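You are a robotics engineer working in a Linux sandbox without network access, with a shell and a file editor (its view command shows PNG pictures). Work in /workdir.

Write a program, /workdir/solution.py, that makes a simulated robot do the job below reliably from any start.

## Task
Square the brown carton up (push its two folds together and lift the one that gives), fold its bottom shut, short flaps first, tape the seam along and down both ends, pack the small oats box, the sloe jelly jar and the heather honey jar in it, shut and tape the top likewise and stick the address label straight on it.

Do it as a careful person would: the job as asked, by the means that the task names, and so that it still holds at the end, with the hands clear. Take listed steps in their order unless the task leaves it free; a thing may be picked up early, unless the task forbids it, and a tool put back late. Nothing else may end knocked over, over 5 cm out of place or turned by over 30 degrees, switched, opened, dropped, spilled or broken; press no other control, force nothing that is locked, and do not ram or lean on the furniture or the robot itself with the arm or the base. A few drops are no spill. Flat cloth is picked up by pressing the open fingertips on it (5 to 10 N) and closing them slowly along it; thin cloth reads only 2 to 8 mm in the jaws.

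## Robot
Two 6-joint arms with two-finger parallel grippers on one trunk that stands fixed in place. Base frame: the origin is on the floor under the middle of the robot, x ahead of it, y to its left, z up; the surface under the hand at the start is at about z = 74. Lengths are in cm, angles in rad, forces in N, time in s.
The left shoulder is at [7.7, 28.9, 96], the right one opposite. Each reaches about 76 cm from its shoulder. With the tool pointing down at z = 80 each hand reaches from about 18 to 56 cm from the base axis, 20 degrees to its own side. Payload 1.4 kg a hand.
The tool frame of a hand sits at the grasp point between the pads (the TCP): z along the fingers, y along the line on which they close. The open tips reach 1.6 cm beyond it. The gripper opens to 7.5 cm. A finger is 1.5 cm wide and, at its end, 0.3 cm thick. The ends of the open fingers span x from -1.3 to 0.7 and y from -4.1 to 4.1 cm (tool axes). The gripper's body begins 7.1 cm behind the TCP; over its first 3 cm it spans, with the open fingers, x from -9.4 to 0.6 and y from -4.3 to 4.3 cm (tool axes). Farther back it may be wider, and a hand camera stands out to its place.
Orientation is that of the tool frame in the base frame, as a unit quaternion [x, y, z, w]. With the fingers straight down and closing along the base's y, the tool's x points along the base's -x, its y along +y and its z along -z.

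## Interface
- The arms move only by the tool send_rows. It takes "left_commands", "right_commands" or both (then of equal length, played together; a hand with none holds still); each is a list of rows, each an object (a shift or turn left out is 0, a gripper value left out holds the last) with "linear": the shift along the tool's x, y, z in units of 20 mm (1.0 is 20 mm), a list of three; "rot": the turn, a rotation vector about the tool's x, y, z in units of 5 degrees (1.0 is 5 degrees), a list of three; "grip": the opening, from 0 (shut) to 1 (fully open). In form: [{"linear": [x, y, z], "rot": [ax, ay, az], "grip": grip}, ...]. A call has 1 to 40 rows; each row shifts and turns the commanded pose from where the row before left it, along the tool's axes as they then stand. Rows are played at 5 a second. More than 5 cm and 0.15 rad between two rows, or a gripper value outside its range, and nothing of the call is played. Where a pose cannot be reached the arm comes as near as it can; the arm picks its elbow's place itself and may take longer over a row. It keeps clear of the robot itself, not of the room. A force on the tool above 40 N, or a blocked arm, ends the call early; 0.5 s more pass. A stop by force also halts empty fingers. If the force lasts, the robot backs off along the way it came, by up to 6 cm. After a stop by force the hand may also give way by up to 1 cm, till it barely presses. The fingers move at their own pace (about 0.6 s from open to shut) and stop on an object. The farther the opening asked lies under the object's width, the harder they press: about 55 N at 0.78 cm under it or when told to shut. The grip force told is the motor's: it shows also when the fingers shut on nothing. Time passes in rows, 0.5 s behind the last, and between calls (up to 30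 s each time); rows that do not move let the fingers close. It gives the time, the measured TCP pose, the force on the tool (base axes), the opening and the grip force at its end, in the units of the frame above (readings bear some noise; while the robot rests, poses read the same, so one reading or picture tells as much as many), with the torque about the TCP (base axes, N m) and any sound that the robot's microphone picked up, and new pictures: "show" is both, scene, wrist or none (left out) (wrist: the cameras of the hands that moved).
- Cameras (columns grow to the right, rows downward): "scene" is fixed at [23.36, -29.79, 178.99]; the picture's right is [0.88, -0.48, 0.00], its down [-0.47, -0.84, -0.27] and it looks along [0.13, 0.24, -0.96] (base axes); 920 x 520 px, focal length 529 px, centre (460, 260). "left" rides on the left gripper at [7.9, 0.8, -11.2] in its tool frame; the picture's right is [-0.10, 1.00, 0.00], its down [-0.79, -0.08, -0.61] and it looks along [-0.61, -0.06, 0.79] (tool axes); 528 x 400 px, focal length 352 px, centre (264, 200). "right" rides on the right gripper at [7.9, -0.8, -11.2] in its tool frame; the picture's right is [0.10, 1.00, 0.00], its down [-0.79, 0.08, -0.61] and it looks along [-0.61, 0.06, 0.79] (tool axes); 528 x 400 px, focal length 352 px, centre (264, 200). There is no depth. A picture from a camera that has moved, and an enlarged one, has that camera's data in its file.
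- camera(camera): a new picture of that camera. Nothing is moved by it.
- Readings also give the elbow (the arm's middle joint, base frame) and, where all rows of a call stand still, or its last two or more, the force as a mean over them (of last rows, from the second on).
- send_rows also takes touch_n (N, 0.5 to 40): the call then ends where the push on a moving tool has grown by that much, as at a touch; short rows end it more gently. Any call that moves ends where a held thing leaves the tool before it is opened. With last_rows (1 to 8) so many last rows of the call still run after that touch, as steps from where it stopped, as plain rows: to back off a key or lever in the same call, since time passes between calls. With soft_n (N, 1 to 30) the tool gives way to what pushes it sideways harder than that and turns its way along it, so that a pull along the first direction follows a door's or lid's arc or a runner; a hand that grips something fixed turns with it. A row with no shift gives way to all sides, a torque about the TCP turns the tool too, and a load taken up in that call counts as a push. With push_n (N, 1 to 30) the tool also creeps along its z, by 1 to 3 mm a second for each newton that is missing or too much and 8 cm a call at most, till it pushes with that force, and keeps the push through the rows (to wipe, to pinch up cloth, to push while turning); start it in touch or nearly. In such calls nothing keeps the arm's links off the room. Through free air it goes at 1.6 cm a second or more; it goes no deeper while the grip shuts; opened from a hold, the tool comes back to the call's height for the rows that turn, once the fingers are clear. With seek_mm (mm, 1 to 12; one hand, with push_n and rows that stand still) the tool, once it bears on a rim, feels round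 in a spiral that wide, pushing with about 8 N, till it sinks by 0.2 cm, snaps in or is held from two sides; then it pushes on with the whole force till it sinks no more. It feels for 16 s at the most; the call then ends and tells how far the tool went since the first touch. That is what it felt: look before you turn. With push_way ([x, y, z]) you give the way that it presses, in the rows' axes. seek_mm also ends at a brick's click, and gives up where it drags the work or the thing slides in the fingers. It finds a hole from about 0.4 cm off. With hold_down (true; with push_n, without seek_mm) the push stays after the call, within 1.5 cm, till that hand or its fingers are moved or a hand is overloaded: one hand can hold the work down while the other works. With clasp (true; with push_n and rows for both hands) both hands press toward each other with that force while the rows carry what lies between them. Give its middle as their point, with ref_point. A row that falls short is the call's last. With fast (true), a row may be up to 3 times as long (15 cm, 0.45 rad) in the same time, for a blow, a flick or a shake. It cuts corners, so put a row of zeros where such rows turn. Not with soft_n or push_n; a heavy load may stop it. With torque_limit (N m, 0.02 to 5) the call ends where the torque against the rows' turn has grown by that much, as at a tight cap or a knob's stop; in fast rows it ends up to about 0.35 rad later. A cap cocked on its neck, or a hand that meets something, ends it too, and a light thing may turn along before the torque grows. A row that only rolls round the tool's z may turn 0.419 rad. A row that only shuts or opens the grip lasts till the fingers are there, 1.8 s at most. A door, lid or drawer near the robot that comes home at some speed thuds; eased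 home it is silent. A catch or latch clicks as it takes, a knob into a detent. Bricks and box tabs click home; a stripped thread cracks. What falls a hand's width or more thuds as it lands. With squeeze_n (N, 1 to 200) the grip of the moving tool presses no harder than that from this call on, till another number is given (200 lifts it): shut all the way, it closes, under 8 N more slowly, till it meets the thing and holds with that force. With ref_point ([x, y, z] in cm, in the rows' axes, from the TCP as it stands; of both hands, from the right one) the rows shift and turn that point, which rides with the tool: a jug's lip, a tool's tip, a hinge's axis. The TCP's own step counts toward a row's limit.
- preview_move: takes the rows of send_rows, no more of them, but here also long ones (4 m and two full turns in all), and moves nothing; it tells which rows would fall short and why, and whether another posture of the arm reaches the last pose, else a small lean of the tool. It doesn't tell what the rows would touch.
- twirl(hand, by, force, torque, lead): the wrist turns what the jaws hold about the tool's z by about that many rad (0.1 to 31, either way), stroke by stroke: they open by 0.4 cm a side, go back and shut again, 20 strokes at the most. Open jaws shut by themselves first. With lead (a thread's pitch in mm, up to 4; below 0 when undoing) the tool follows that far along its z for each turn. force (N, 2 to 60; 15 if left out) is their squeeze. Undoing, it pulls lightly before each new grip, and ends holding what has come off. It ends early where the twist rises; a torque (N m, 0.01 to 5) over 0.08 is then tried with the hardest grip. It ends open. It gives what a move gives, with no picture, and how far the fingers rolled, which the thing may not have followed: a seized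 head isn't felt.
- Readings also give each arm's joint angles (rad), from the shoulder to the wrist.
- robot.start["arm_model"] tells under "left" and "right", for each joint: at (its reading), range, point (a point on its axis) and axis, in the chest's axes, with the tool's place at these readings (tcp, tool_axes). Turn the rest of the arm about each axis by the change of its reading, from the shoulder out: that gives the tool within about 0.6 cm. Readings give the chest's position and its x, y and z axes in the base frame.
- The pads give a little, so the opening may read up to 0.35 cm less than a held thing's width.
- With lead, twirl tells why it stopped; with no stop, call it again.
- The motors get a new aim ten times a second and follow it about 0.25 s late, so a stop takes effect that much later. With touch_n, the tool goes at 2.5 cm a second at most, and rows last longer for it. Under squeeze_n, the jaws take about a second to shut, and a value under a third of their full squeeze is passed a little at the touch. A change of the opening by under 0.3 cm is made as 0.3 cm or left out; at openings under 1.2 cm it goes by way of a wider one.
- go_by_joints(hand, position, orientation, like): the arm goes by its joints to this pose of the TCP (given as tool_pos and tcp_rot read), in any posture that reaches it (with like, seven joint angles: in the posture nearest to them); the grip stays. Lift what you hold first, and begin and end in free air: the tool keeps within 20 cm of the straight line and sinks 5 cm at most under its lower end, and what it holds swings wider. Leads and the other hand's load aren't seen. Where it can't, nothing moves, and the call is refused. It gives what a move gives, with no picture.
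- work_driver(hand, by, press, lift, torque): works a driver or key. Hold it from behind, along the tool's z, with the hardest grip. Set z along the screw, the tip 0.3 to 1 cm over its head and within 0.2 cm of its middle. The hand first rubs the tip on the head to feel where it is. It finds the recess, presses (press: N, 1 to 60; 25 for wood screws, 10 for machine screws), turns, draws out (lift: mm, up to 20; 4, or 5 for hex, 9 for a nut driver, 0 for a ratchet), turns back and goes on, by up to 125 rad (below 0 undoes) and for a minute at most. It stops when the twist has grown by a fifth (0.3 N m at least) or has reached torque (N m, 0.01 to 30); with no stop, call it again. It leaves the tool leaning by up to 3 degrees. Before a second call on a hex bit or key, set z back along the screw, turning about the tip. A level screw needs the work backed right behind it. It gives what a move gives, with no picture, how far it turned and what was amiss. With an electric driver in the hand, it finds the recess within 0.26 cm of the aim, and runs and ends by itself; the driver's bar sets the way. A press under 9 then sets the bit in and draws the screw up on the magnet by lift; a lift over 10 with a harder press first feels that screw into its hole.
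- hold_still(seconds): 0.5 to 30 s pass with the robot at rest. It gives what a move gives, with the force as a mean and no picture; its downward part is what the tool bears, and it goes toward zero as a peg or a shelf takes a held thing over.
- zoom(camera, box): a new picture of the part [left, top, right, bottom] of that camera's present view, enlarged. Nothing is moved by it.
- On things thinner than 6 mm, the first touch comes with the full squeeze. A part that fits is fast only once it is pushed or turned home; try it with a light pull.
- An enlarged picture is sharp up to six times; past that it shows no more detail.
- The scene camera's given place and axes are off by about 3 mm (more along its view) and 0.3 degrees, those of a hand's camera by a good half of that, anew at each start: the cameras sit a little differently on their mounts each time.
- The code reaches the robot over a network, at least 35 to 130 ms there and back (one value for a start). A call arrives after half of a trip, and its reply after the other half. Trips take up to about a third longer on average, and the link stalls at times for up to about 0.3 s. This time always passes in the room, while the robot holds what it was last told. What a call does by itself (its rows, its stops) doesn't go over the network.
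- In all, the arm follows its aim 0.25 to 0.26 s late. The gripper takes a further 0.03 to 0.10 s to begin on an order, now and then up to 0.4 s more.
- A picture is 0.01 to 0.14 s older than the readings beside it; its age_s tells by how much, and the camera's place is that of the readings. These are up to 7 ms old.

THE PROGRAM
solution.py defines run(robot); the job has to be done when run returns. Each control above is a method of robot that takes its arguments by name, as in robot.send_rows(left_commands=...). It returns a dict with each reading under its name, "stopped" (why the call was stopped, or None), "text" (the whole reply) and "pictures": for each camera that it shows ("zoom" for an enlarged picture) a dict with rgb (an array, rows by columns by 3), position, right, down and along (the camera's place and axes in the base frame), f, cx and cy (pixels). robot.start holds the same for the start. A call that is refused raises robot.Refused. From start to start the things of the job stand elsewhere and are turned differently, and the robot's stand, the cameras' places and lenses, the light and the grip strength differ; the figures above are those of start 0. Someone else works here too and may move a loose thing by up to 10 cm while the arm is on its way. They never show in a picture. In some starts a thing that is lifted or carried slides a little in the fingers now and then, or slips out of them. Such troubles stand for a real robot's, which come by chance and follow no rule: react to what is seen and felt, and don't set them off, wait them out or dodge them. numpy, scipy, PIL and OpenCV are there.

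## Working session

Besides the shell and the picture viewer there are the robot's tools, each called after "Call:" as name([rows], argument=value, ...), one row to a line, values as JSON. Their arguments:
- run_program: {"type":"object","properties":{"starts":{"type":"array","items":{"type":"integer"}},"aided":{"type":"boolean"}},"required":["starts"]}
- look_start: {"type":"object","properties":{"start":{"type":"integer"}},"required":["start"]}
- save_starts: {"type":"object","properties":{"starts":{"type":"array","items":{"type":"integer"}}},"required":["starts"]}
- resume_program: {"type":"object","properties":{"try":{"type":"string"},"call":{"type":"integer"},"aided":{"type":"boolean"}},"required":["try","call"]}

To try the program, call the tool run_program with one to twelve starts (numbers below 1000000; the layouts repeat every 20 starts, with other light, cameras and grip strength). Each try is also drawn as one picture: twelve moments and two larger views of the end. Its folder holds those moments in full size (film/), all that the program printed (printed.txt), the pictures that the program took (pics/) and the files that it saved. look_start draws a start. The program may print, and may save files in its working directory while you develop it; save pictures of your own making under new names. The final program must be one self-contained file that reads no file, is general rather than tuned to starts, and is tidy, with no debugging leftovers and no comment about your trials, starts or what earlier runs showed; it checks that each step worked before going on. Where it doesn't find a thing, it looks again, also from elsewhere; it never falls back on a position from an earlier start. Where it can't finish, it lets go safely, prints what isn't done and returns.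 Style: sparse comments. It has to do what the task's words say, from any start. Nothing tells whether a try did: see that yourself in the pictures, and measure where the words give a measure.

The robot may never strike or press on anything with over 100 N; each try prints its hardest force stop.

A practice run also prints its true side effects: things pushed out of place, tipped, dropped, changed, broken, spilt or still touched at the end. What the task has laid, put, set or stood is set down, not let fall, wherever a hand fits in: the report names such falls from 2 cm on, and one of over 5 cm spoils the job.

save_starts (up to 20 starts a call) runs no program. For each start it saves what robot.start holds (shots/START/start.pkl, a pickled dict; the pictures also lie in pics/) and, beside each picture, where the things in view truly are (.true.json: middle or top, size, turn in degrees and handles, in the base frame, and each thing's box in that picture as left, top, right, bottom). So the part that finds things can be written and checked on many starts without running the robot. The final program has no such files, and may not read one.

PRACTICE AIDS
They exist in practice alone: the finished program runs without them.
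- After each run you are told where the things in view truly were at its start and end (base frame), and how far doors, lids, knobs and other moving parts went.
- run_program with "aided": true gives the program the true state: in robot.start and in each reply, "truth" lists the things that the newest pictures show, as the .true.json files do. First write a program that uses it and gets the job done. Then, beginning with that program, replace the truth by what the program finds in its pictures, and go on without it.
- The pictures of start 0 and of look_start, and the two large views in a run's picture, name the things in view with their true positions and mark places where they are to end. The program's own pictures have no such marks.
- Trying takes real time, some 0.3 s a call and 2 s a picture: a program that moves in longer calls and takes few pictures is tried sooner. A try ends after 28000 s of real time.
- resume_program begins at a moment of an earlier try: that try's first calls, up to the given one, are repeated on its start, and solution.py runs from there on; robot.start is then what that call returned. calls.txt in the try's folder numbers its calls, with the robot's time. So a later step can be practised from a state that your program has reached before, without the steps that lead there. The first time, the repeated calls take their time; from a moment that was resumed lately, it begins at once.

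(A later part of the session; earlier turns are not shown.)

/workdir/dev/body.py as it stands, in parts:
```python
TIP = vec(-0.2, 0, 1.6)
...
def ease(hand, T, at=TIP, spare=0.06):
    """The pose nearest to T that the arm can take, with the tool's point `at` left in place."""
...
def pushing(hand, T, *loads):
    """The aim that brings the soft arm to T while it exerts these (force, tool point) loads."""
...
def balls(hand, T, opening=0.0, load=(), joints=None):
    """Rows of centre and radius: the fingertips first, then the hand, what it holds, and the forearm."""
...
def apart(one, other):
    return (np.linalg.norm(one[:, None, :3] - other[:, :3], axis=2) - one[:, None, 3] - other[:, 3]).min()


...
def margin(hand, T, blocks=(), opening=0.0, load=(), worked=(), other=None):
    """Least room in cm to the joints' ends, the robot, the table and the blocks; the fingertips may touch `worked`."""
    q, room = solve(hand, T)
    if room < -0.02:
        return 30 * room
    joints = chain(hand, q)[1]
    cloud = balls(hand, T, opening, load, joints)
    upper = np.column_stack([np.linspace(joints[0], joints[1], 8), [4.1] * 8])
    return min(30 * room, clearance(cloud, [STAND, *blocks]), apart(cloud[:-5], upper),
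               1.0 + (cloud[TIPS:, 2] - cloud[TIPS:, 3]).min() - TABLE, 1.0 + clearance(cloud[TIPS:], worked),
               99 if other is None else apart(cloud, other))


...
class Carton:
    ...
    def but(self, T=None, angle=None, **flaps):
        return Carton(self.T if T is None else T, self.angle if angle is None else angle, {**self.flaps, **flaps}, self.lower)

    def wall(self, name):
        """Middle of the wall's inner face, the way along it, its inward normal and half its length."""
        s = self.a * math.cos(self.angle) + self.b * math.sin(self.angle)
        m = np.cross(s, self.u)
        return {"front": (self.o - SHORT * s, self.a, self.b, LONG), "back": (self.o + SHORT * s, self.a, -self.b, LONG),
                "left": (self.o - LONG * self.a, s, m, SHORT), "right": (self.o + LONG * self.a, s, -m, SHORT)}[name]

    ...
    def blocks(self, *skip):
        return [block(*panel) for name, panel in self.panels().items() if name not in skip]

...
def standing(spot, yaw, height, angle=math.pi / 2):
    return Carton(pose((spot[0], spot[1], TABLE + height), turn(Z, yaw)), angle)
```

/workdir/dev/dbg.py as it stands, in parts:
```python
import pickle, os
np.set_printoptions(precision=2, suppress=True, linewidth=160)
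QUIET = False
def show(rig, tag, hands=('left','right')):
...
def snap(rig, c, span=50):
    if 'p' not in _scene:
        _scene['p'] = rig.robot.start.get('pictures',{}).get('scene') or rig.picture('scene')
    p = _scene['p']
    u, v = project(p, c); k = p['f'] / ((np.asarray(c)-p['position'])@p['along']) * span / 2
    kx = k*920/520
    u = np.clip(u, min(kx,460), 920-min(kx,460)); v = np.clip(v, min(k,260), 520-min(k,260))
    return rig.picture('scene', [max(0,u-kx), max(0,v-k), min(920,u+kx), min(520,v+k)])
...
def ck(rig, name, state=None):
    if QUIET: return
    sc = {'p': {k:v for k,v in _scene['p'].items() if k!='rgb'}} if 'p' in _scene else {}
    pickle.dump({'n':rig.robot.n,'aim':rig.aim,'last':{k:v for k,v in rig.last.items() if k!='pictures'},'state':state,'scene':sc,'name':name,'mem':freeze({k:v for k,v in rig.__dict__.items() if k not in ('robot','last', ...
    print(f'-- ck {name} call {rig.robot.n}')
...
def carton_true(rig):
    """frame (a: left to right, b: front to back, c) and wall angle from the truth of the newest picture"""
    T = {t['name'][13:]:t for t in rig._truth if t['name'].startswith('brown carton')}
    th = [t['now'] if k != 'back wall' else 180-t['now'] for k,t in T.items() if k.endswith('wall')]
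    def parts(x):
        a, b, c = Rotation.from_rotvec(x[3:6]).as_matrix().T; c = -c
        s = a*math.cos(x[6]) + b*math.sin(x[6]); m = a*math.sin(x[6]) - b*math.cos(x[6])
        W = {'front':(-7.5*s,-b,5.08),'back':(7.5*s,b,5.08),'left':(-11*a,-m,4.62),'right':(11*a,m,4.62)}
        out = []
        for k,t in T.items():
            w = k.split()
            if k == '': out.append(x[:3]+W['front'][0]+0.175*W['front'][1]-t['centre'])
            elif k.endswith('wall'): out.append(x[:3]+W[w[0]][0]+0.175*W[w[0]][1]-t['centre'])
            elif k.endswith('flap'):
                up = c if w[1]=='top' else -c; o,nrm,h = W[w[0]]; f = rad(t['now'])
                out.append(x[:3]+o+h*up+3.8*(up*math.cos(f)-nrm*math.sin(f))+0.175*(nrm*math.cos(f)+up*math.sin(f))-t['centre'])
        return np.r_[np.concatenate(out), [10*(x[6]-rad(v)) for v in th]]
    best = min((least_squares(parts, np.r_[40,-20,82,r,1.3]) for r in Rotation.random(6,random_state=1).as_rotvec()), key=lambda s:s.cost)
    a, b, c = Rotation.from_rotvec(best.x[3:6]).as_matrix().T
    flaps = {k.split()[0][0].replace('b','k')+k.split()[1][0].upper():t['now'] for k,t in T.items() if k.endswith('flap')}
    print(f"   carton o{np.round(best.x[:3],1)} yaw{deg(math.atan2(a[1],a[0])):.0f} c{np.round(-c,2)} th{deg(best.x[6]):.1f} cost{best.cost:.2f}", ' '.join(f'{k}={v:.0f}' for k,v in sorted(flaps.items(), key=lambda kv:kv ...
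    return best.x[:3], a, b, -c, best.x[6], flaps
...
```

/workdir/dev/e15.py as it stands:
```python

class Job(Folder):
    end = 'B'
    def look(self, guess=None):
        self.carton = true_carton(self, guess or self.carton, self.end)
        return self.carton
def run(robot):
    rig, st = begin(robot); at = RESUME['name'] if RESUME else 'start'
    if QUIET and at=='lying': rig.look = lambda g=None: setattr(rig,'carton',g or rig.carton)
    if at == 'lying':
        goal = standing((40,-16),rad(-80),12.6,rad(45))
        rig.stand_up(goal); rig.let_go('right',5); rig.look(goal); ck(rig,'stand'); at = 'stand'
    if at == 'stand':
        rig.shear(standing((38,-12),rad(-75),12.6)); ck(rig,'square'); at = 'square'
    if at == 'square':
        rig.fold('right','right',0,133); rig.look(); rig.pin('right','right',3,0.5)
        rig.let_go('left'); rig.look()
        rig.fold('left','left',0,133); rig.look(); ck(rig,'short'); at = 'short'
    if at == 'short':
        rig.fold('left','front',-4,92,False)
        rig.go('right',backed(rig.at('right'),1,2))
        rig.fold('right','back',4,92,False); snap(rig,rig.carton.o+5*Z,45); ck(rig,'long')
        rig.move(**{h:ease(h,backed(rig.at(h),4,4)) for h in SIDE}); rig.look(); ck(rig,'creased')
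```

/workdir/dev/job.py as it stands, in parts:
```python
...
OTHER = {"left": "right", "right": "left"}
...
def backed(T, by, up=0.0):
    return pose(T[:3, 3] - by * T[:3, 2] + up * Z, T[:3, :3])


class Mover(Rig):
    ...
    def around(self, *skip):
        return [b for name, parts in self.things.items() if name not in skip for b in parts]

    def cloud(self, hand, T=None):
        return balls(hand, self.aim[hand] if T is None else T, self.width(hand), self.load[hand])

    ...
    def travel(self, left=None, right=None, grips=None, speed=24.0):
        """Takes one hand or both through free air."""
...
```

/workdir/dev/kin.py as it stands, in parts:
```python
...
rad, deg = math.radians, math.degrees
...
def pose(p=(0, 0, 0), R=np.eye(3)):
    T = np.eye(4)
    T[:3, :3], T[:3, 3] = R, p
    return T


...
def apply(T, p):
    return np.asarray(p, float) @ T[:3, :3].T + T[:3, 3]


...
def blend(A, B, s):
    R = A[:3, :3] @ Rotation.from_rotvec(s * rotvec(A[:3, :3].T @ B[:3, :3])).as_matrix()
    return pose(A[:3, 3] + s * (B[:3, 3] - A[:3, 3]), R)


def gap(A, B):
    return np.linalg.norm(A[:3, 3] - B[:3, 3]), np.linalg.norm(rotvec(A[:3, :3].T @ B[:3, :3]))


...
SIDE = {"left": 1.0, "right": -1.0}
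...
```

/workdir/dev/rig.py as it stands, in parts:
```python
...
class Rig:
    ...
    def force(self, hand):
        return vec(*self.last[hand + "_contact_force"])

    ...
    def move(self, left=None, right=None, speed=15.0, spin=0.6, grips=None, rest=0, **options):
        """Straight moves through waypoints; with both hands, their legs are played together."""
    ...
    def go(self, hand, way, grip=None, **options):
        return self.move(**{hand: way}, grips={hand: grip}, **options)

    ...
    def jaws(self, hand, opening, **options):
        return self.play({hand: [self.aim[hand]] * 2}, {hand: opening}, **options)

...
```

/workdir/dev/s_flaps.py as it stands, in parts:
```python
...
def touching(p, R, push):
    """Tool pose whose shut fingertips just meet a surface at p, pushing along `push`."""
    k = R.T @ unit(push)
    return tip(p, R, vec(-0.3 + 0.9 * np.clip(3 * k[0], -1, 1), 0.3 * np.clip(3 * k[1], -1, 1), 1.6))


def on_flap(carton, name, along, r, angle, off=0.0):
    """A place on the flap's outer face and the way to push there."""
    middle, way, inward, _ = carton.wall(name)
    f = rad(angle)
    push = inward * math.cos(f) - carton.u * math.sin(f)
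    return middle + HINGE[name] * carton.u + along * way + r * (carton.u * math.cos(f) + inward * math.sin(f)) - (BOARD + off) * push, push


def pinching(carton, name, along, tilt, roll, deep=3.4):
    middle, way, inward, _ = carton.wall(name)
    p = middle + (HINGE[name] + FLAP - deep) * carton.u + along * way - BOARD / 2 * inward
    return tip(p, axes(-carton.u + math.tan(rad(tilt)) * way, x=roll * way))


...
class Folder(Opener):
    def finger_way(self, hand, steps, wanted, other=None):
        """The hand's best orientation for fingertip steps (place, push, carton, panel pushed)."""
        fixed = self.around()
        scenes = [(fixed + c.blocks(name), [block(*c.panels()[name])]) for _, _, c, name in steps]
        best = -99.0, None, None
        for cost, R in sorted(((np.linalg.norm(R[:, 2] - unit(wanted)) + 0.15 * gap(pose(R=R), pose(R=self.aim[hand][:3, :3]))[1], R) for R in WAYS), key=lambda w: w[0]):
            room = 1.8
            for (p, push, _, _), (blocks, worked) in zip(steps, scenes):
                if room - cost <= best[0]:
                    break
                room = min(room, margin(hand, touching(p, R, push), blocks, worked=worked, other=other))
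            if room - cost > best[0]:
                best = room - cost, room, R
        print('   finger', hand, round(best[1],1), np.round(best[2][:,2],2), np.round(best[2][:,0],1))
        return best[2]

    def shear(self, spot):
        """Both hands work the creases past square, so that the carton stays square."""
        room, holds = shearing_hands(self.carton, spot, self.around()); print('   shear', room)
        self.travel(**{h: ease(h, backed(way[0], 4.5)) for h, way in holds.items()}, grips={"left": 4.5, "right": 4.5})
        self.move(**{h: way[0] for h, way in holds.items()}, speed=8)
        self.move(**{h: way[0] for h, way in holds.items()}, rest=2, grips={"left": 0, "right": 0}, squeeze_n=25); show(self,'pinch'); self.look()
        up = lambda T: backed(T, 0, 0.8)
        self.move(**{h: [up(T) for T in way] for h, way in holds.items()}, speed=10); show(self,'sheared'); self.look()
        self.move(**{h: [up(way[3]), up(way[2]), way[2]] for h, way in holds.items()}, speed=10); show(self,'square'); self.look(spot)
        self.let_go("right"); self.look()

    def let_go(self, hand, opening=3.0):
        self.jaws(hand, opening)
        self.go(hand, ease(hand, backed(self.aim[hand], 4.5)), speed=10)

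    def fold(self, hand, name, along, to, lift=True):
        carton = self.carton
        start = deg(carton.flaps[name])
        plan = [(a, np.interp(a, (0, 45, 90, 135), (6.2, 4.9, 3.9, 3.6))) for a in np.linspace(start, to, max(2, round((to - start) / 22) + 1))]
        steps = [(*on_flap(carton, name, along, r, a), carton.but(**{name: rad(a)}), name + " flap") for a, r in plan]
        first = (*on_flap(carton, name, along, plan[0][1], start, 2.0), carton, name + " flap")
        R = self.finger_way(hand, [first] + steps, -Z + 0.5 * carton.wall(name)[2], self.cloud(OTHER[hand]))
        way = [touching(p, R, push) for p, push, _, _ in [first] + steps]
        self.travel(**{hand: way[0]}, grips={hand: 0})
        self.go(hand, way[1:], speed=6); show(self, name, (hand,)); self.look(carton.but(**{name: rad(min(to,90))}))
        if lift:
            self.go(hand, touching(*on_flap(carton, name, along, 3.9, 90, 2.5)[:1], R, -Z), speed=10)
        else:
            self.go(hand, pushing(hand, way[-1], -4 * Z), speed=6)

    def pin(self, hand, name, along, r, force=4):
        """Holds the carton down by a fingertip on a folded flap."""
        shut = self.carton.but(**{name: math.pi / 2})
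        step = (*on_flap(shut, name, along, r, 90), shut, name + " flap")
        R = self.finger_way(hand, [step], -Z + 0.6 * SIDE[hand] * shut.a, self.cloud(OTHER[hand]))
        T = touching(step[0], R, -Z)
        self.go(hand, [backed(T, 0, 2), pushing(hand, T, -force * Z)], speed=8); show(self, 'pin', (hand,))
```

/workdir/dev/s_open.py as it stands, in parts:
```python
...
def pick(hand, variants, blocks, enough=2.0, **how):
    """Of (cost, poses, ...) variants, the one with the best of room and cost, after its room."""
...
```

```bash
cd /workdir/dev; python3 - <<'E'
s=open('s_flaps.py').read()
a=s.index('    def fold('); b=s.index('    def pin(')
s=s[:a]+'''    def fold(self, flaps, to):
        """Each hand folds its (flap, place along it) to this angle, both in step."""
        carton, angles, ways = self.carton, np.linspace(0, to, round(to / 22) + 1), {}
        other = None if len(flaps) == 2 else self.cloud(OTHER[next(iter(flaps))])
        for h, (name, along) in flaps.items():
            at = lambda a, off=0.0: (*on_flap(carton, name, along, np.interp(a, (0, 45, 90, 135), (6.0, 5.4, 4.8, 4.2)), a, off),
                                     carton.but(**{n: rad(a) for n, _ in flaps.values()}), name + " flap")
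            start = deg(carton.flaps[name])
            steps = [at(start, 2.0)] + [at(max(a, start)) for a in angles]
            R = self.finger_way(h, steps, -Z + 0.45 * carton.wall(name)[2], other)
            ways[h] = [(touching(p, R, push), push) for p, push, _, _ in steps]
            other = np.vstack([balls(h, T) for T, _ in ways[h][1::2] + ways[h][-1:]])
        self.travel(**{h: way[0][0] for h, way in ways.items()}, grips=dict.fromkeys(flaps, 0))
        for k, a in enumerate(angles, 1):
            self.move(**{h: pushing(h, way[k][0], min(a / 30, 3) * way[k][1]) for h, way in ways.items()}, speed=6)
            print(int(a), *[(np.round((self.at(h)-way[k][0])[:3,3],1), round(-self.force(h)@way[k][1],1)) for h,way in ways.items()]); self.look()
        return ways

'''+s[b:]
open('s_flaps.py','w').write(s)
s=open('e15.py').read()
s=s[:s.index("    if at == 'square'")]+'''    if at == 'square':
        rig.let_go('left'); rig.look()
        ways = rig.fold({'left':('left',0),'right':('right',0)},132)
        rig.move(**{h:[w[5][0], ease(h,backed(w[5][0],3,1))] for h,w in ways.items()}); rig.look(rig.carton.but(left=1.5,right=1.5)); ck(rig,'short'); at = 'short'
        if rig.carton.flaps['left']<1.2: return
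    if at == 'short':
        ways = rig.fold({'left':('front',-2),'right':('back',2)},92); snap(rig,rig.carton.o+5*Z,45); ck(rig,'long')
        rig.move(**{h:ease(h,backed(rig.at(h),4,4)) for h in SIDE}); rig.look(); ck(rig,'creased')
'''
open('e15.py','w').write(s)
s=open('dbg.py').read()
s=s.replace("np.set_printoptions(precision=2, suppress=True, linewidth=160)","np.set_printoptions(precision=2, suppress=True, linewidth=160, legacy='1.25')")
s=s.replace("key=lambda kv:kv[0][::-1])))","key=lambda kv:kv[0][::-1]) if abs(v)>3.5))").replace(" cost{best.cost:.2f}","").replace("   carton o","   o")
open('dbg.py','w').write(s)
E
python3 res.py 36 square; ./build.sh kin.py rig.py body.py job.py s_open.py s_flaps.py dbg.py resume.py e15.py; time python3 mock.py 7 | grep -v '^[0-9]'
```

```text
036_start7 call 47
built
   finger left 1.6 [ 0.09 -0.49 -0.87] [ 0.   0.9 -0.5]
   finger right 1.2 [ 0.09  0.49 -0.87] [ 0.  -0.9 -0.5]
   finger left 1.7 [ 0.67  0.   -0.74] [-0.4  0.9 -0.3]
   finger right 1.1 [ 0.09  0.49 -0.87] [-0.5 -0.7 -0.5]
mock time 25 calls 35
real	0m2.333s
user	0m2.386s
sys	0m0.080s
```

Call:
resume_program(try="036_start7", call=47, aided=true)

```text
start 7: the program ran to its end; ended at 108 s after 20 calls; force stops 0; side effects: none; picture: runs/037_start7/film.png
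truly, at the start (base frame, cm): brown carton middle [38.3, -16.7, 74.2], turned -110.0 degrees; small oats box middle [46.3, 27.3, 75.8], turned 80.0 degrees; brown carton inside top [34.1, -15.2, 81.8], turned -110.0 degrees; sloe jelly jar middle [28.2, 15.1, 77.1], turned -118.0 degrees; heather honey jar middle [23.0, 27.1, 77.1], turned 69.0 degrees; address label middle [45.1, 9.6, 81.5], turned -124.0 degrees; brown carton left bottom flap middle [31.5, -10.5, 74.8], turned to 0.0 degrees (shut 90.0, open 0.0); brown carton front bottom flap middle [29.9, -13.7, 74.2], turned to 0.0 degrees (shut 90.0, open 0.0); brown carton left wall middle [39.5, -13.4, 74.8], turned to 2.0 degrees (shut 90.0, open 0.0); label feeder middle [47.3, 8.1, 77.7], turned -124.0 degrees; brown carton back bottom flap middle [24.8, -27.8, 75.1], turned to 0.0 degrees (shut 90.0, open 0.0); brown carton back wall middle [33.2, -30.8, 75.1], turned to 178.0 degrees (shut 90.0, open 0.0); brown carton left top flap middle [47.5, -16.3, 74.8], turned to 0.0 degrees (shut 90.0, open 0.0); brown carton front top flap middle [46.6, -19.7, 74.2], turned to 0.0 degrees (shut 90.0, open 0.0); brown carton back top flap middle [41.6, -33.8, 75.1], turned to 0.0 degrees (shut 90.0, open 0.0)
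truly, at the end (base frame, cm): brown carton middle [32.2, -20.5, 86.6], turned -70.0 degrees; small oats box middle [46.3, 27.3, 75.8], turned 80.0 degrees; brown carton inside top [39.5, -17.9, 91.1], turned -70.0 degrees; address label middle [45.1, 9.6, 81.5], turned -124.0 degrees; brown carton left bottom flap middle [36.0, -8.3, 95.1], turned to 8.1 degrees (shut 90.0, open 0.0); brown carton front bottom flap middle [32.2, -20.5, 95.5], turned to -0.2 degrees (shut 90.0, open 0.0); brown carton right bottom flap middle [42.5, -25.8, 93.5], turned to 55.6 degrees (shut 90.0, open 0.0); brown carton back bottom flap middle [47.0, -16.1, 95.5], turned to -1.0 degrees (shut 90.0, open 0.0); brown carton left wall middle [35.8, -7.7, 86.6], turned to 86.7 degrees (shut 90.0, open 0.0); brown carton back wall middle [47.0, -16.1, 86.6], turned to 93.3 degrees (shut 90.0, open 0.0); brown carton right wall middle [43.4, -28.8, 86.6], turned to 86.7 degrees (shut 90.0, open 0.0); brown carton left top flap middle [35.8, -7.7, 78.2], turned to -1.3 degrees (shut 90.0, open 0.0); brown carton front top flap middle [32.2, -20.5, 77.8], turned to -0.7 degrees (shut 90.0, open 0.0); brown carton back top flap middle [46.9, -16.1, 77.8], turned to 1.2 degrees (shut 90.0, open 0.0); brown carton right top flap middle [43.4, -28.9, 78.2], turned to -0.7 degrees (shut 90.0, open 0.0); label feeder middle [47.3, 8.1, 77.7], turned -124.0 degrees
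truly, parts that move: brown carton left bottom flap turns from 90 (shut) to 0 (open) degrees: 0 at the start, 0 to 22.9 on the way, 8.1 at the end; brown carton front bottom flap turns from 90 (shut) to 0 (open) degrees: 0 at the start, -2.2 to 0.9 on the way, -0.2 at the end; brown carton left wall turns from 90 (shut) to 0 (open) degrees: 2 at the start, 2 to 135 on the way, 86.7 at the end; brown carton back bottom flap turns from 90 (shut) to 0 (open) degrees: 0 at the start, -3.5 to 7.4 on the way, -1 at the end; brown carton back wall turns from 90 (shut) to 0 (open) degrees: 178 at the start, 45 to 178 on the way, 93.3 at the end; brown carton left top flap turns from 90 (shut) to 0 (open) degrees: 0 at the start, -1.4 to 1.2 on the way, -1.3 at the end; brown carton front top flap turns from 90 (shut) to 0 (open) degrees: 0 at the start, -1.1 to 4.2 on the way, -0.7 at the end; brown carton back top flap turns from 90 (shut) to 0 (open) degrees: 0 at the start, 0 to 2.3 on the way, 1.2 at the end
   o[ 37.9 -12.2  86.6] yaw-74 c[-0.  0. -1.] th88.2 
   finger left 1.6 [ 0.09 -0.49 -0.87] [ 0.   0.9 -0.5]
   finger right 1.2 [ 0.09  0.49 -0.87] [ 0.  -0.9 -0.5]
0 (array([-0.1,  0.3,  0. ]), 3.8) (array([ 0.1, -0.3, -0.2]), 1.3)
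   o[ 37.9 -12.2  86.6] yaw-74 c[-0.  0. -1.] th88.2 
22 (array([-0.2,  0.9, -0.2]), 3.0) (array([ 0.3, -0.6,  0.1]), 5.4)
   o[ 38.  -12.3  86.6] yaw-73 c[ 0. -0. -1.] th87.2 lB=9 rB=11
44 (array([-0.5,  2.5, -0.7]), 6.3) (array([ 1.1, -1.8, -0.1]), 5.1)
   o[ 38.  -12.3  86.6] yaw-73 c[-0.  0. -1.] th87.1 lB=15 rB=18
66 (array([-1.2,  3.9, -1. ]), 6.2) (array([ 1.3, -2.5, -0. ]), 4.5)
   o[ 37.9 -12.9  86.6] yaw-71 c[-0.  0. -1.] th86.7 lB=20 rB=45
88 (array([-1.4,  4.3, -0.5]), 7.6) (array([ 1.3, -2.6,  0.4]), 5.5)
   o[ 38.  -13.6  86.6] yaw-70 c[-0.  0. -1.] th87.1 lB=22 rB=68
110 (array([-1.4,  3.9,  0.6]), 8.3) (array([ 1.4, -2.1,  0.8]), 5.1)
   o[ 38.2 -13.7  86.6] yaw-70 c[-0.  0. -1.] th87.5 lB=23 rB=91
132 (array([-0.9,  2.8,  1.8]), 5.6) (array([ 1.4, -1.3,  0.9]), 3.6)
   o[ 38.6 -14.4  86.6] yaw-70 c[ 0.  0. -1.] th87.4 lB=18 rB=108
   o[ 39.6 -18.3  86.6] yaw-70 c[ 0.  0. -1.] th86.7 lB=8 rB=56
-- ck short call 67
```

```bash
cd /workdir/dev; python3 - <<'E'
s=open('s_flaps.py').read()
a=s.index('    def fold('); b=s.index('    def pin(')
s=s[:a]+'''    def fold(self, flaps, to):
        """Each hand folds its (flap, place along it) to this angle, both in step."""
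        carton, angles, ways = self.carton, np.linspace(0, to, round(to / 18) + 1), {}
        other = None if len(flaps) == 2 else self.cloud(OTHER[next(iter(flaps))])
        for h, (name, along) in flaps.items():
            at = lambda a, off=0.0: (*on_flap(carton, name, along, np.interp(a, (0, 90, 140), (6.0, 5.6, 5.0)), a, off),
                                     carton.but(**{n: rad(min(a, 135)) for n, _ in flaps.values()}), name + " flap")
            start, inward = deg(carton.flaps[name]), carton.wall(name)[2]
            steps = [at(start, 2.0)] + [at(max(a, start)) for a in angles]
            early = 2 + int(np.sum(angles < 70))
            first = self.finger_way(h, steps[:early], -Z + 0.45 * inward, other, self.aim[h])
            last = self.finger_way(h, steps[early:], -Z + 0.1 * inward, other, pose(R=first), 1.0)
            turning = [blend(pose(R=first), pose(R=last), s)[:3, :3] for s in np.interp(range(len(steps)), (early - 2, early + 1), (0, 1))]
            ways[h] = [(touching(p, R, push), push) for (p, push, _, _), R in zip(steps, turning)]
            other = np.vstack([balls(h, T) for T, _ in ways[h][1::2] + ways[h][-1:]])
        self.travel(**{h: way[0][0] for h, way in ways.items()}, grips=dict.fromkeys(flaps, 0))
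        extra = {h: np.zeros(3) for h in ways}
        for k, a in enumerate(angles, 1):
            self.move(**{h: pushing(h, way[k][0], np.interp(a, (0, 15), (0.5, 3.8)) * way[k][1] + extra[h]) for h, way in ways.items()}, speed=8)
            for h, way in ways.items():
                lag = apply(way[k][0], TIP) - apply(self.at(h), TIP)
                extra[h] = np.clip(0.7 * extra[h] + 1.2 * lag, -4, 4)
            print(int(a), *[f"{np.round((self.at(h)-way[k][0])[:3,3],1)} {-self.force(h)@way[k][1]:.1f}" for h,way in ways.items()], end=''); self.look()
        return ways

'''+s[b:]
s=s.replace("def finger_way(self, hand, steps, wanted, other=None):","def finger_way(self, hand, steps, wanted, other=None, like=None, keen=0.15):")
s=s.replace("0.15 * gap(pose(R=R), pose(R=self.aim[hand][:3, :3]))[1]","keen * gap(pose(R=R), self.aim[hand] if like is None else like)[1]")
open('s_flaps.py','w').write(s)
s=open('e15.py').read()
s=s.replace("},132)","},144)").replace("[w[5][0], ease(h,backed(w[5][0],3,1))]","[w[7][0], ease(h,backed(w[6][0],3,1))]")
open('e15.py','w').write(s)
E
./build.sh kin.py rig.py body.py job.py s_open.py s_flaps.py dbg.py resume.py e15.py; time python3 mock.py 7 | grep -o 'finger.*\|MOCK.*\|!.*'
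```

```text
built
finger left 1.8 [ 0.09 -0.49 -0.87] [ 0.   0.9 -0.5]
finger left 1.7 [ 0.2  -0.17 -0.97] [-0.5  0.8 -0.2]
finger right 1.8 [ 0.12  0.66 -0.74] [-0.5 -0.6 -0.6]
finger right -0.1 [ 0.09  0.49 -0.87] [-0.5 -0.7 -0.5]
finger left 1.8 [ 0.5   0.   -0.87] [0.8 0.5 0.4]
finger left 0.9 [ 0.5   0.   -0.87] [0.8 0.5 0.4]
finger right 1.8 [ 0.09  0.49 -0.87] [-0.5 -0.7 -0.5]
finger right 1.3 [ 0.09  0.49 -0.87] [-0.5 -0.7 -0.5]
real	0m2.131s
user	0m1.863s
sys	0m0.206s
```

Call:
resume_program(try="036_start7", call=47, aided=true)

```text
start 7: the program ran to its end; ended at 139 s after 40 calls; force stops 0; side effects: none; picture: runs/038_start7/film.png
truly, at the start (base frame, cm): brown carton middle [38.3, -16.7, 74.2], turned -110.0 degrees; small oats box middle [46.3, 27.3, 75.8], turned 80.0 degrees; brown carton inside top [34.1, -15.2, 81.8], turned -110.0 degrees; sloe jelly jar middle [28.2, 15.1, 77.1], turned -118.0 degrees; heather honey jar middle [23.0, 27.1, 77.1], turned 69.0 degrees; address label middle [45.1, 9.6, 81.5], turned -124.0 degrees; brown carton left bottom flap middle [31.5, -10.5, 74.8], turned to 0.0 degrees (shut 90.0, open 0.0); brown carton front bottom flap middle [29.9, -13.7, 74.2], turned to 0.0 degrees (shut 90.0, open 0.0); brown carton left wall middle [39.5, -13.4, 74.8], turned to 2.0 degrees (shut 90.0, open 0.0); label feeder middle [47.3, 8.1, 77.7], turned -124.0 degrees; brown carton back bottom flap middle [24.8, -27.8, 75.1], turned to 0.0 degrees (shut 90.0, open 0.0); brown carton back wall middle [33.2, -30.8, 75.1], turned to 178.0 degrees (shut 90.0, open 0.0); brown carton left top flap middle [47.5, -16.3, 74.8], turned to 0.0 degrees (shut 90.0, open 0.0); brown carton front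 top flap middle [46.6, -19.7, 74.2], turned to 0.0 degrees (shut 90.0, open 0.0); brown carton back top flap middle [41.6, -33.8, 75.1], turned to 0.0 degrees (shut 90.0, open 0.0)
truly, at the end (base frame, cm): brown carton middle [35.8, -19.3, 86.6], turned -68.0 degrees; small oats box middle [46.3, 27.3, 75.8], turned 80.0 degrees; brown carton inside top [43.0, -16.5, 91.1], turned -68.0 degrees; sloe jelly jar middle [28.2, 15.1, 77.1], turned -118.0 degrees; heather honey jar middle [23.0, 27.1, 77.1], turned 69.0 degrees; address label middle [45.1, 9.6, 81.5], turned -124.0 degrees; brown carton front bottom flap middle [35.9, -19.3, 95.5], turned to 1.2 degrees (shut 90.0, open 0.0); brown carton back bottom flap middle [50.4, -14.2, 95.5], turned to -1.4 degrees (shut 90.0, open 0.0); brown carton right bottom flap middle [46.3, -24.6, 94.0], turned to 44.9 degrees (shut 90.0, open 0.0); brown carton left bottom flap middle [40.2, -10.0, 91.5], turned to 87.0 degrees (shut 90.0, open 0.0); brown carton back wall middle [50.3, -14.3, 86.6], turned to 92.6 degrees (shut 90.0, open 0.0); brown carton right wall middle [47.2, -27.2, 86.6], turned to 87.4 degrees (shut 90.0, open 0.0); brown carton left wall middle [39.0, -6.4, 86.6], turned to 87.4 degrees (shut 90.0, open 0.0); brown carton front top flap middle [35.7, -19.4, 77.8], turned to -1.6 degrees (shut 90.0, open 0.0); brown carton back top flap middle [50.3, -14.3, 77.8], turned to 0.8 degrees (shut 90.0, open 0.0); brown carton left top flap middle [38.9, -6.3, 78.2], turned to -1.2 degrees (shut 90.0, open 0.0)
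truly, parts that move: brown carton left bottom flap turns from 90 (shut) to 0 (open) degrees: 0 at the start, 0 to 161.1 on the way, 87 at the end; brown carton front bottom flap turns from 90 (shut) to 0 (open) degrees: 0 at the start, -2.8 to 5.6 on the way, 1.2 at the end; brown carton left wall turns from 90 (shut) to 0 (open) degrees: 2 at the start, 2 to 91.2 on the way, 87.4 at the end; brown carton back bottom flap turns from 90 (shut) to 0 (open) degrees: 0 at the start, -4.4 to 0.4 on the way, -1.4 at the end; brown carton back wall turns from 90 (shut) to 0 (open) degrees: 178 at the start, 88.8 to 178 on the way, 92.6 at the end; brown carton left top flap turns from 90 (shut) to 0 (open) degrees: 0 at the start, -1.3 to 0 on the way, -1.2 at the end; brown carton front top flap turns from 90 (shut) to 0 (open) degrees: 0 at the start, -14.1 to 0.3 on the way, -1.6 at the end; brown carton back top flap turns from 90 (shut) to 0 (open) degrees: 0 at the start, 0 to 9.2 on the way, 0.8 at the end
.2  -0.17 -0.97] [-0.5  0.8 -0.2]
   finger right 1.8 [ 0.12  0.66 -0.74] [-0.5 -0.6 -0.6]
   finger right -0.1 [ 0.09  0.49 -0.87] [-0.5 -0.7 -0.5]
0 [-0.   0.1  0.1] 3.3 [ 0.  -0.2 -0.2] 2.5   o[ 37.9 -12.2  86.6] yaw-74 c[-0.  0. -1.] th88.2 
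18 [0.1 0.  0. ] 6.1 [ 0.1 -0.1 -0.2] 6.5   o[ 38.  -12.3  86.6] yaw-73 c[-0.  0. -1.] th85.6 lB=13 rB=13
36 [-0.6  1.7 -1. ] 7.5 [ 0.3 -0.7 -0.3] 6.5   o[ 38.  -12.3  86.6] yaw-72 c[-0. -0. -1.] th85.3 lB=16 rB=28
54 [-0.7  2.  -0.5] 7.0 [ 0.6 -1.7 -0.3] 5.7   o[ 37.9 -13.   86.6] yaw-69 c[ 0.  0. -1.] th82.8 kB=-4 lB=31 rB=44
72 [-0.2  1.5  0. ] 5.2 [ 0.7 -1.5  0.2] 6.8   o[ 38.3 -13.4  86.6] yaw-68 c[ 0. -0. -1.] th85.4 kB=-4 lB=56 rB=63
90 [ 0.4 -0.3  0.9] 3.3 [-0.5  0.4  0.3] 2.5   o[ 38.6 -14.5  86.6] yaw-69 c[ 0. -0. -1.] th87.3 lB=74 rB=65
108 [ 0.1 -0.2  2. ] 4.3 [0.1 0.2 0.9] 4.5   o[ 39.  -15.1  86.6] yaw-66 c[-0.  0. -1.] th87.4 lB=80 rB=72
126 [ 0.5 -0.9 -0. ] 2.1 [-0.3  0.9  1.2] 8.3   o[ 39.1 -15.3  86.6] yaw-66 c[-0. -0. -1.] th88.3 lB=138 rB=81
144 [ 0.4 -1.1 -0.5] 9.4 [-0.5  1.7  1.8] 17.1   o[ 39.2 -15.5  86.6] yaw-66 c[ 0.  0. -1.] th88.5 fB=6 lB=161 rB=84
   o[ 39.2 -15.5  86.6] yaw-66 c[ 0. -0. -1.] th88.6 lB=87 rB=45
-- ck short call 71
   finger left 1.8 [ 0.38 -0.32 -0.87] [-0.4  0.8 -0.5]
   finger left 1.5 [ 0.38 -0.32 -0.87] [-0.4  0.8 -0.5]
   finger right -0.1 [ 0.12  0.66 -0.74] [-0.8 -0.3 -0.4]
   finger right 0.1 [-0.13  0.22 -0.97] [-0.9 -0.5 -0. ]
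   ! tight way 0.7 ['left', 'right']
   ! stop at 128.6 stopped in row 5 (left hand): the arm was blocked (arm near the other arm); the commanded pose is now the measured one 
   ! stop at 130.1 out of reach ['stops so far: 1']
0 [0.3 1.9 2.5] -0.2 [-1.8 -1.7  1.9] -1.9   o[ 39.2 -15.5  86.6] yaw-66 c[ 0. -0. -1.] th88.6 lB=87 rB=45
18 [ 0.9 -0.5  1.9] 3.0 [-0.5  0.  -0.8] 2.4   o[ 40.9 -17.1  86.6] yaw-65 c[ 0.  0. -1.] th91.3 lB=87 rB=45
36 [-0.4 -0.7  2.5] 7.6 [-0.2  0.3 -1.4] 4.9   o[ 41.2 -16.9  86.6] yaw-65 c[-0. -0. -1.] th91.2 lB=87 rB=45 fT=-4 kT=4
55 [-0.9 -0.7  3.6] 17.0 [ 0.   0.4 -1. ] 2.0   o[ 41.9 -16.6  86.6] yaw-65 c[ 0. -0. -1.] th91.3 lB=87 rB=45 fT=-9 kT=9
73 [ 0.3 -1.5  4.9] 17.1 [ 0.1  0.3 -0.3] -3.4   o[ 44.  -17.5  86.6] yaw-64 c[ 0.01  0.   -1.  ] th88.3 fB=5 lB=87 rB=45 fT=-12
92 [-0.1 -1.6  6.3] 22.2 [ 0.6  0.4 -0.3] 0.9   o[ 44.3 -17.4  86.5] yaw-64 c[ 0.01  0.   -1.  ] th88.4 fB=5 lB=87 rB=45 fT=-14 kT=5
-- ck long call 85
   o[ 43.1 -16.8  86.6] yaw-68 c[ 0. -0. -1.] th87.5 lB=87 rB=45
-- ck creased call 87
```

```bash
cd /workdir/dev; python3 - <<'E'
s=open('s_flaps.py').read()
a=s.index('    def fold(')
s=s[:a]+'''    def fold(self, hand, name, along, press):
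        """Folds one flap while the other hand holds the carton, pressing it down with this force."""
        carton, holder, short = self.carton, OTHER[hand], name in SIDE
        start, inward, held = deg(carton.flaps[name]), carton.wall(name)[2], self.at(holder)
        arc = [(0, 5.3), (18, 5.5), (36, 5.9), (62, 5.5), (91, 5.0)] + ([(125, 5.0), (152, 5.0)] if short else [])
        arc = [(start, 5.3)] + [(a, r) for a, r in arc if a > start + 5]
        at = lambda a, r, off=0.0: (*on_flap(carton, name, along, r, a, off), carton.but(**{name: rad(a)}), name + " flap")
        steps, other = [at(*arc[0], 2.2)] + [at(*p) for p in arc], self.cloud(holder, held)
        early = 1 + sum(a < 95 - 20 * short for a, _ in arc)
        first = last = self.finger_way(hand, steps[:early + 1], -Z + 0.45 * inward, other)
        if short:
            last = self.finger_way(hand, steps[early:], -Z + 0.1 * inward, other, pose(R=first), 1.0)
        shares = np.interp(range(len(steps)), (early - 2, early + 1), (0, 1))
        way = [touching(p, blend(pose(R=first), pose(R=last), s)[:3, :3], push) for (p, push, _, _), s in zip(steps, shares)]
        self.travel(**{hand: way[0]}, grips={hand: 0})
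        extra, drift = np.zeros(3), np.zeros(3)
        for (a, r), (_, push, _, _), T in zip(arc[1:], steps[2:], way[2:]):
            force, T = (20 if short else 28) / r * push + extra, pose(drift) @ T
            self.move(**{hand: pushing(hand, T, force), holder: pushing(holder, held, -0.7 * force * [1, 1, 0] - press * Z)}, speed=8)
            moved = inward * ((apply(self.at(holder), TIP) - apply(held, TIP)) @ inward)
            extra = np.clip(0.6 * extra + 1.2 * (apply(T, TIP) + moved - drift - apply(self.at(hand), TIP)), -3, 3)
            drift = moved
            print(int(a), f"{np.round((self.at(hand)-T)[:3,3],1)} {-self.force(hand)@push:.1f} d{moved@inward:.1f}", end=''); self.look()
        back = [pose(drift) @ T for T in way[-2:-4:-1]] if short else [pushing(hand, pose(drift) @ way[-1], -7 * Z)]
        self.move(**{hand: back, holder: pushing(holder, held, -press * Z)}, speed=10)
        self.carton = self.carton.but(**{name: math.pi / 2})

    def pin(self, hand, name, along, r, force=7):
        """Holds the carton down by a fingertip on a folded flap."""
        shut = self.carton.but(**{name: math.pi / 2})
        step = (*on_flap(shut, name, along, r, 90), shut, name + " flap")
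        R = self.finger_way(hand, [step], -Z + 0.6 * SIDE[hand] * shut.a, self.cloud(OTHER[hand]))
        T = touching(step[0], R, -Z)
        self.go(hand, [backed(self.aim[hand], 0, 1.5), backed(T, 0, 2), T], speed=12)
        self.go(hand, pushing(hand, T, -force * Z), speed=6); show(self, 'pin', (hand,))

    def pinch(self, hand, name, along):
        carton, other = self.carton, self.cloud(OTHER[hand])
        variants = [(abs(tilt - 25 * SIDE[hand]) / 60 + abs(d) / 6, [pinching(carton, name, along + d, tilt, roll)])
                    for tilt in (-44, -33, -22, -10, 10, 22, 33, 44) for roll in (1, -1) for d in (0, -2, 2)]
        room, (_, (T,)) = pick(hand, variants, self.around() + carton.blocks(name, name + " flap"), opening=4.5, other=other); print('   pinch', round(room,1))
        self.travel(**{hand: ease(hand, backed(T, 4.5))}, grips={hand: 4.5})
        self.go(hand, T, speed=8)
        self.jaws(hand, 0, squeeze_n=25)
'''
s=s.replace('''        self.let_go("right"); self.look()\n''','')
open('s_flaps.py','w').write(s)
s=open('body.py').read()
s=s.replace("apart(cloud, other))","apart(cloud, other) - 1.5)")
open('body.py','w').write(s)
s=open('e15.py').read()
s=s[:s.index("    if at == 'stand'")]+'''    if at == 'stand':
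        rig.shear(standing((38,-12),rad(-75),12.6)); ck(rig,'square'); at = 'square'
    if at == 'square':
        rig.let_go('left'); rig.look()
        rig.fold('left','left',0,4); rig.pin('left','left',0,1.0); rig.let_go('right'); rig.look()
        rig.fold('right','right',0,7); rig.look(); ck(rig,'short'); at = 'short'
        if min(rig.carton.flaps['left'],rig.carton.flaps['right'])<1.2: return
    if at == 'short':
        rig.move(**{h:ease(h,backed(rig.at(h),2,2)) for h in SIDE}); rig.look()
        rig.pinch('left','front',-3); rig.fold('right','back',3,4); rig.let_go('left'); rig.look()
        rig.fold('left','front',-3,7); snap(rig,rig.carton.o+5*Z,45); ck(rig,'long')
        rig.move(**{h:ease(h,backed(rig.at(h),4,4)) for h in SIDE}); rig.look(); ck(rig,'creased')
'''
s=s.replace("at=='lying': rig.look","True: rig.look")
open('e15.py','w').write(s)
E
python3 res.py 36 stand; ./build.sh kin.py rig.py body.py job.py s_open.py s_flaps.py dbg.py resume.py e15.py; time python3 mock.py 7 | grep -o 'finger.*\|MOCK.*\|!.*\|pinch.*'
```

```text
036_start7 call 36
built
finger left 1.8 [ 0.09 -0.49 -0.87] [ 0.   0.9 -0.5]
finger left 1.6 [ 0.2  -0.17 -0.97] [-0.5  0.8 -0.2]
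finger left 1.5 [ 0.09 -0.49 -0.87] [-0.5  0.7 -0.5]
finger right 1.8 [ 0.09  0.49 -0.87] [-0.5 -0.7 -0.5]
finger right 1.5 [ 0.04  0.25 -0.97] [ 0.  -1.  -0.3]
pinch -0.6
finger right 1.2 [ 0.09  0.49 -0.87] [ 0.  -0.9 -0.5]
finger left 0.5 [ 0.67  0.   -0.74] [0.6 0.5 0.6]
real	0m3.576s
user	0m3.496s
sys	0m0.124s
```

```bash
cd /workdir/dev; sed -i "s/rig.move(\*\*{h:ease(h,backed(rig.at(h),2,2)) for h in SIDE}); rig.look()/rig.move(**{h:[backed(rig.at(h),2,1),ease(h,pose(-4*SIDE[h]*rig.carton.a)@backed(rig.at(h),4,2))] for h in SIDE}); rig.look()/" e15.py; ./build.sh kin.py rig.py body.py job.py s_open.py s_flaps.py dbg.py resume.py e15.py; python3 mock.py 7 | grep -o 'MOCK.*\|!.*\|pinch -\?[0-9].*'
```

```text
built
pinch 1.8
```

Call:
resume_program(try="036_start7", call=36, aided=true)

```text
start 7: the program ran to its end; ended at 121 s after 45 calls; force stops 0; side effects: parcel right is still touched; parcel left bottom is still touched; parcel front bottom is still touched; picture: runs/039_start7/film.png
truly, at the start (base frame, cm): brown carton middle [38.3, -16.7, 74.2], turned -110.0 degrees; small oats box middle [46.3, 27.3, 75.8], turned 80.0 degrees; brown carton inside top [34.1, -15.2, 81.8], turned -110.0 degrees; sloe jelly jar middle [28.2, 15.1, 77.1], turned -118.0 degrees; heather honey jar middle [23.0, 27.1, 77.1], turned 69.0 degrees; address label middle [45.1, 9.6, 81.5], turned -124.0 degrees; brown carton left bottom flap middle [31.5, -10.5, 74.8], turned to 0.0 degrees (shut 90.0, open 0.0); brown carton front bottom flap middle [29.9, -13.7, 74.2], turned to 0.0 degrees (shut 90.0, open 0.0); brown carton left wall middle [39.5, -13.4, 74.8], turned to 2.0 degrees (shut 90.0, open 0.0); label feeder middle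 [47.3, 8.1, 77.7], turned -124.0 degrees; brown carton back bottom flap middle [24.8, -27.8, 75.1], turned to 0.0 degrees (shut 90.0, open 0.0); brown carton back wall middle [33.2, -30.8, 75.1], turned to 178.0 degrees (shut 90.0, open 0.0); brown carton left top flap middle [47.5, -16.3, 74.8], turned to 0.0 degrees (shut 90.0, open 0.0); brown carton front top flap middle [46.6, -19.7, 74.2], turned to 0.0 degrees (shut 90.0, open 0.0); brown carton back top flap middle [41.6, -33.8, 75.1], turned to 0.0 degrees (shut 90.0, open 0.0)
truly, at the end (base frame, cm): brown carton middle [28.1, -18.2, 86.6], turned -1.0 degrees; small oats box middle [46.3, 27.3, 75.8], turned 80.0 degrees; heather honey jar middle [23.0, 27.1, 77.1], turned 69.0 degrees; address label middle [45.1, 9.6, 81.5], turned -124.0 degrees; brown carton right bottom flap middle [45.3, -14.1, 95.1], turned to 1.4 degrees (shut 90.0, open 0.0); brown carton left bottom flap middle [23.8, -14.2, 95.0], turned to 17.7 degrees (shut 90.0, open 0.0); brown carton left wall middle [23.1, -13.3, 86.6], turned to 36.5 degrees (shut 90.0, open 0.0); brown carton right wall middle [45.4, -14.1, 86.6], turned to 36.5 degrees (shut 90.0, open 0.0); brown carton back bottom flap middle [40.4, -9.1, 95.5], turned to -1.4 degrees (shut 90.0, open 0.0); brown carton back wall middle [40.4, -9.2, 86.6], turned to 143.5 degrees (shut 90.0, open 0.0); brown carton front bottom flap middle [28.1, -19.1, 95.4], turned to -13.5 degrees (shut 90.0, open 0.0); brown carton left top flap middle [23.1, -13.2, 78.2], turned to -1.3 degrees (shut 90.0, open 0.0); brown carton right top flap middle [45.4, -14.2, 78.2], turned to -0.7 degrees (shut 90.0, open 0.0); brown carton front top flap middle [28.1, -18.2, 77.8],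 turned to 0.3 degrees (shut 90.0, open 0.0); brown carton back top flap middle [40.4, -9.2, 77.8], turned to 0.4 degrees (shut 90.0, open 0.0); label feeder middle [47.3, 8.1, 77.7], turned -124.0 degrees
truly, parts that move: brown carton left bottom flap turns from 90 (shut) to 0 (open) degrees: 0 at the start, 0 to 39.2 on the way, 17.7 at the end; brown carton front bottom flap turns from 90 (shut) to 0 (open) degrees: 0 at the start, -18.2 to 0.9 on the way, -13.5 at the end; brown carton left wall turns from 90 (shut) to 0 (open) degrees: 2 at the start, 2 to 135 on the way, 36.5 at the end; brown carton back bottom flap turns from 90 (shut) to 0 (open) degrees: 0 at the start, -11.8 to 7.4 on the way, -1.4 at the end; brown carton back wall turns from 90 (shut) to 0 (open) degrees: 178 at the start, 45 to 178 on the way, 143.5 at the end; brown carton left top flap turns from 90 (shut) to 0 (open) degrees: 0 at the start, -1.4 to 1.2 on the way, -1.3 at the end; brown carton front top flap turns from 90 (shut) to 0 (open) degrees: 0 at the start, -0.7 to 4.2 on the way, 0.3 at the end; brown carton back top flap turns from 90 (shut) to 0 (open) degrees: 0 at the start, -0.4 to 1.5 on the way, 0.4 at the end
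   shear [0.9490901888900352, 1.8, 2.1423565811354006]
[78.1] pinch | l [39.1 -4.2 97.3] e[ 0.1 -0.   0.3] r0.4 F[-1  1  1] w0.29 | r [ 45.8 -25.1  96.8] e[-0.  -0.3  0.3] r0.6 F[-1  0  1] w0.29
   o[ 45.8 -14.3  86.7] yaw-83 c[ 0. -0. -1.] th45.2 
[83.5] sheared | l [ 33.8 -13.7  98.1] e[-0.4  0.1  0.3] r1.4 F[-4  3 -2] w0.31 | r [ 41.5 -24.   97.6] e[ 0.8 -0.3  0.3] r3.6 F[0 1 0] w0.39
   o[ 38.6 -12.7  87. ] yaw-71 c[ 0.   -0.02 -1.  ] th135.0 
[86.6] square | l [29.6 -9.1 97.7] e[ 0.5 -0.5  0.8] r1.5 F[ 2 -4  6] w0.31 | r [ 40.2 -23.8  96.8] e[ 0.3 -0.7  0.3] r1.3 F[ 3 -2  3] w0.31
   o[ 38.3 -12.9  86.7] yaw-74 c[ 0.01 -0.01 -1.  ] th88.3 
-- ck square call 44
   o[ 38.2 -12.9  86.7] yaw-74 c[ 0. -0. -1.] th88.0 
   finger left 1.8 [ 0.09 -0.49 -0.87] [ 0.   0.9 -0.5]
   finger left 1.6 [ 0.2  -0.17 -0.97] [-0.5  0.8 -0.2]
18 [ 0.1 -0.3  0. ] 4.0 d-0.2   o[ 35.  -14.1  86.6] yaw-56 c[ 0.  0. -1.] th70.5 lB=6
36 [-0.4  0.3  0.1] 5.1 d0.1   o[ 34.6 -14.7  86.6] yaw-53 c[-0. -0. -1.] th65.8 lB=8
62 [-0.6  0.8  0.8] 8.8 d1.0   o[ 34.9 -15.9  86.6] yaw-54 c[-0.  0. -1.] th63.4 fB=-4 lB=15 rB=4
91 [-0.8  2.   1.2] 7.5 d1.6   o[ 35.  -16.6  86.6] yaw-54 c[-0. -0. -1.] th63.1 fB=-12 kB=-7 lB=28 rB=6
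125 [-0.6  1.9  3.7] 8.9 d1.8   o[ 35.1 -16.7  86.6] yaw-54 c[ 0. -0. -1.] th64.5 fB=-14 kB=-6 lB=34 rB=6
152 [0.2 0.6 4.5] 8.4 d1.8   o[ 35.1 -16.7  86.6] yaw-54 c[-0. -0. -1.] th64.5 fB=-17 kB=-8 lB=38 rB=6
   finger left 1.5 [ 0.38 -0.32 -0.87] [-0.4  0.8 -0.5]
[105.2] pin | l [28.2 -7.4 92.3] e[ 1.  -0.6  1.9] r3.6 F[1 1 5] w0.00
   o[ 32.4 -17.8  86.6] yaw-36 c[-0. -0. -1.] th49.3 fB=-11 lB=18
   finger right 1.6 [ 0.09  0.49 -0.87] [-0.9  0.5  0.2]
   finger right -0.5 [ 0.04  0.25 -0.97] [-0.9  0.5  0.1]
18 [ 0.1  0.  -0.2] 3.1 d-0.3   o[ 32.9 -17.3  86.6] yaw-30 c[ 0. -0. -1.] th46.8 fB=-12 lB=20 rB=5
36 [ 0.3 -0.2 -0.3] 4.0 d-0.2   o[ 33.6 -16.5  86.6] yaw-21 c[-0.  0. -1.] th46.0 fB=-12 lB=19 rB=4
62 [ 0.6 -0.5 -0.3] 2.6 d-0.1   o[ 33.9 -15.3  86.6] yaw-13 c[-0. -0. -1.] th41.7 fB=-14 lB=20 rB=4
91 [ 0.5 -0.9 -0.5] 2.0 d0.2   o[ 33.9 -14.6  86.6] yaw-9 c[-0. -0. -1.] th39.0 fB=-15 lB=20
125 [ 0.5 -0.9  0.4] 1.2 d0.4   o[ 33.9 -14.5  86.6] yaw-8 c[ 0. -0. -1.] th38.1 fB=-15 lB=20 rB=4
152 [-0.3 -0.4  0. ] 0.9 d0.6   o[ 33.9 -14.5  86.6] yaw-8 c[ 0. -0. -1.] th38.5 fB=-14 lB=19
   o[ 34.3 -13.7  86.6] yaw-1 c[-0. -0. -1.] th36.6 fB=-14 lB=18
-- ck short call 81
```

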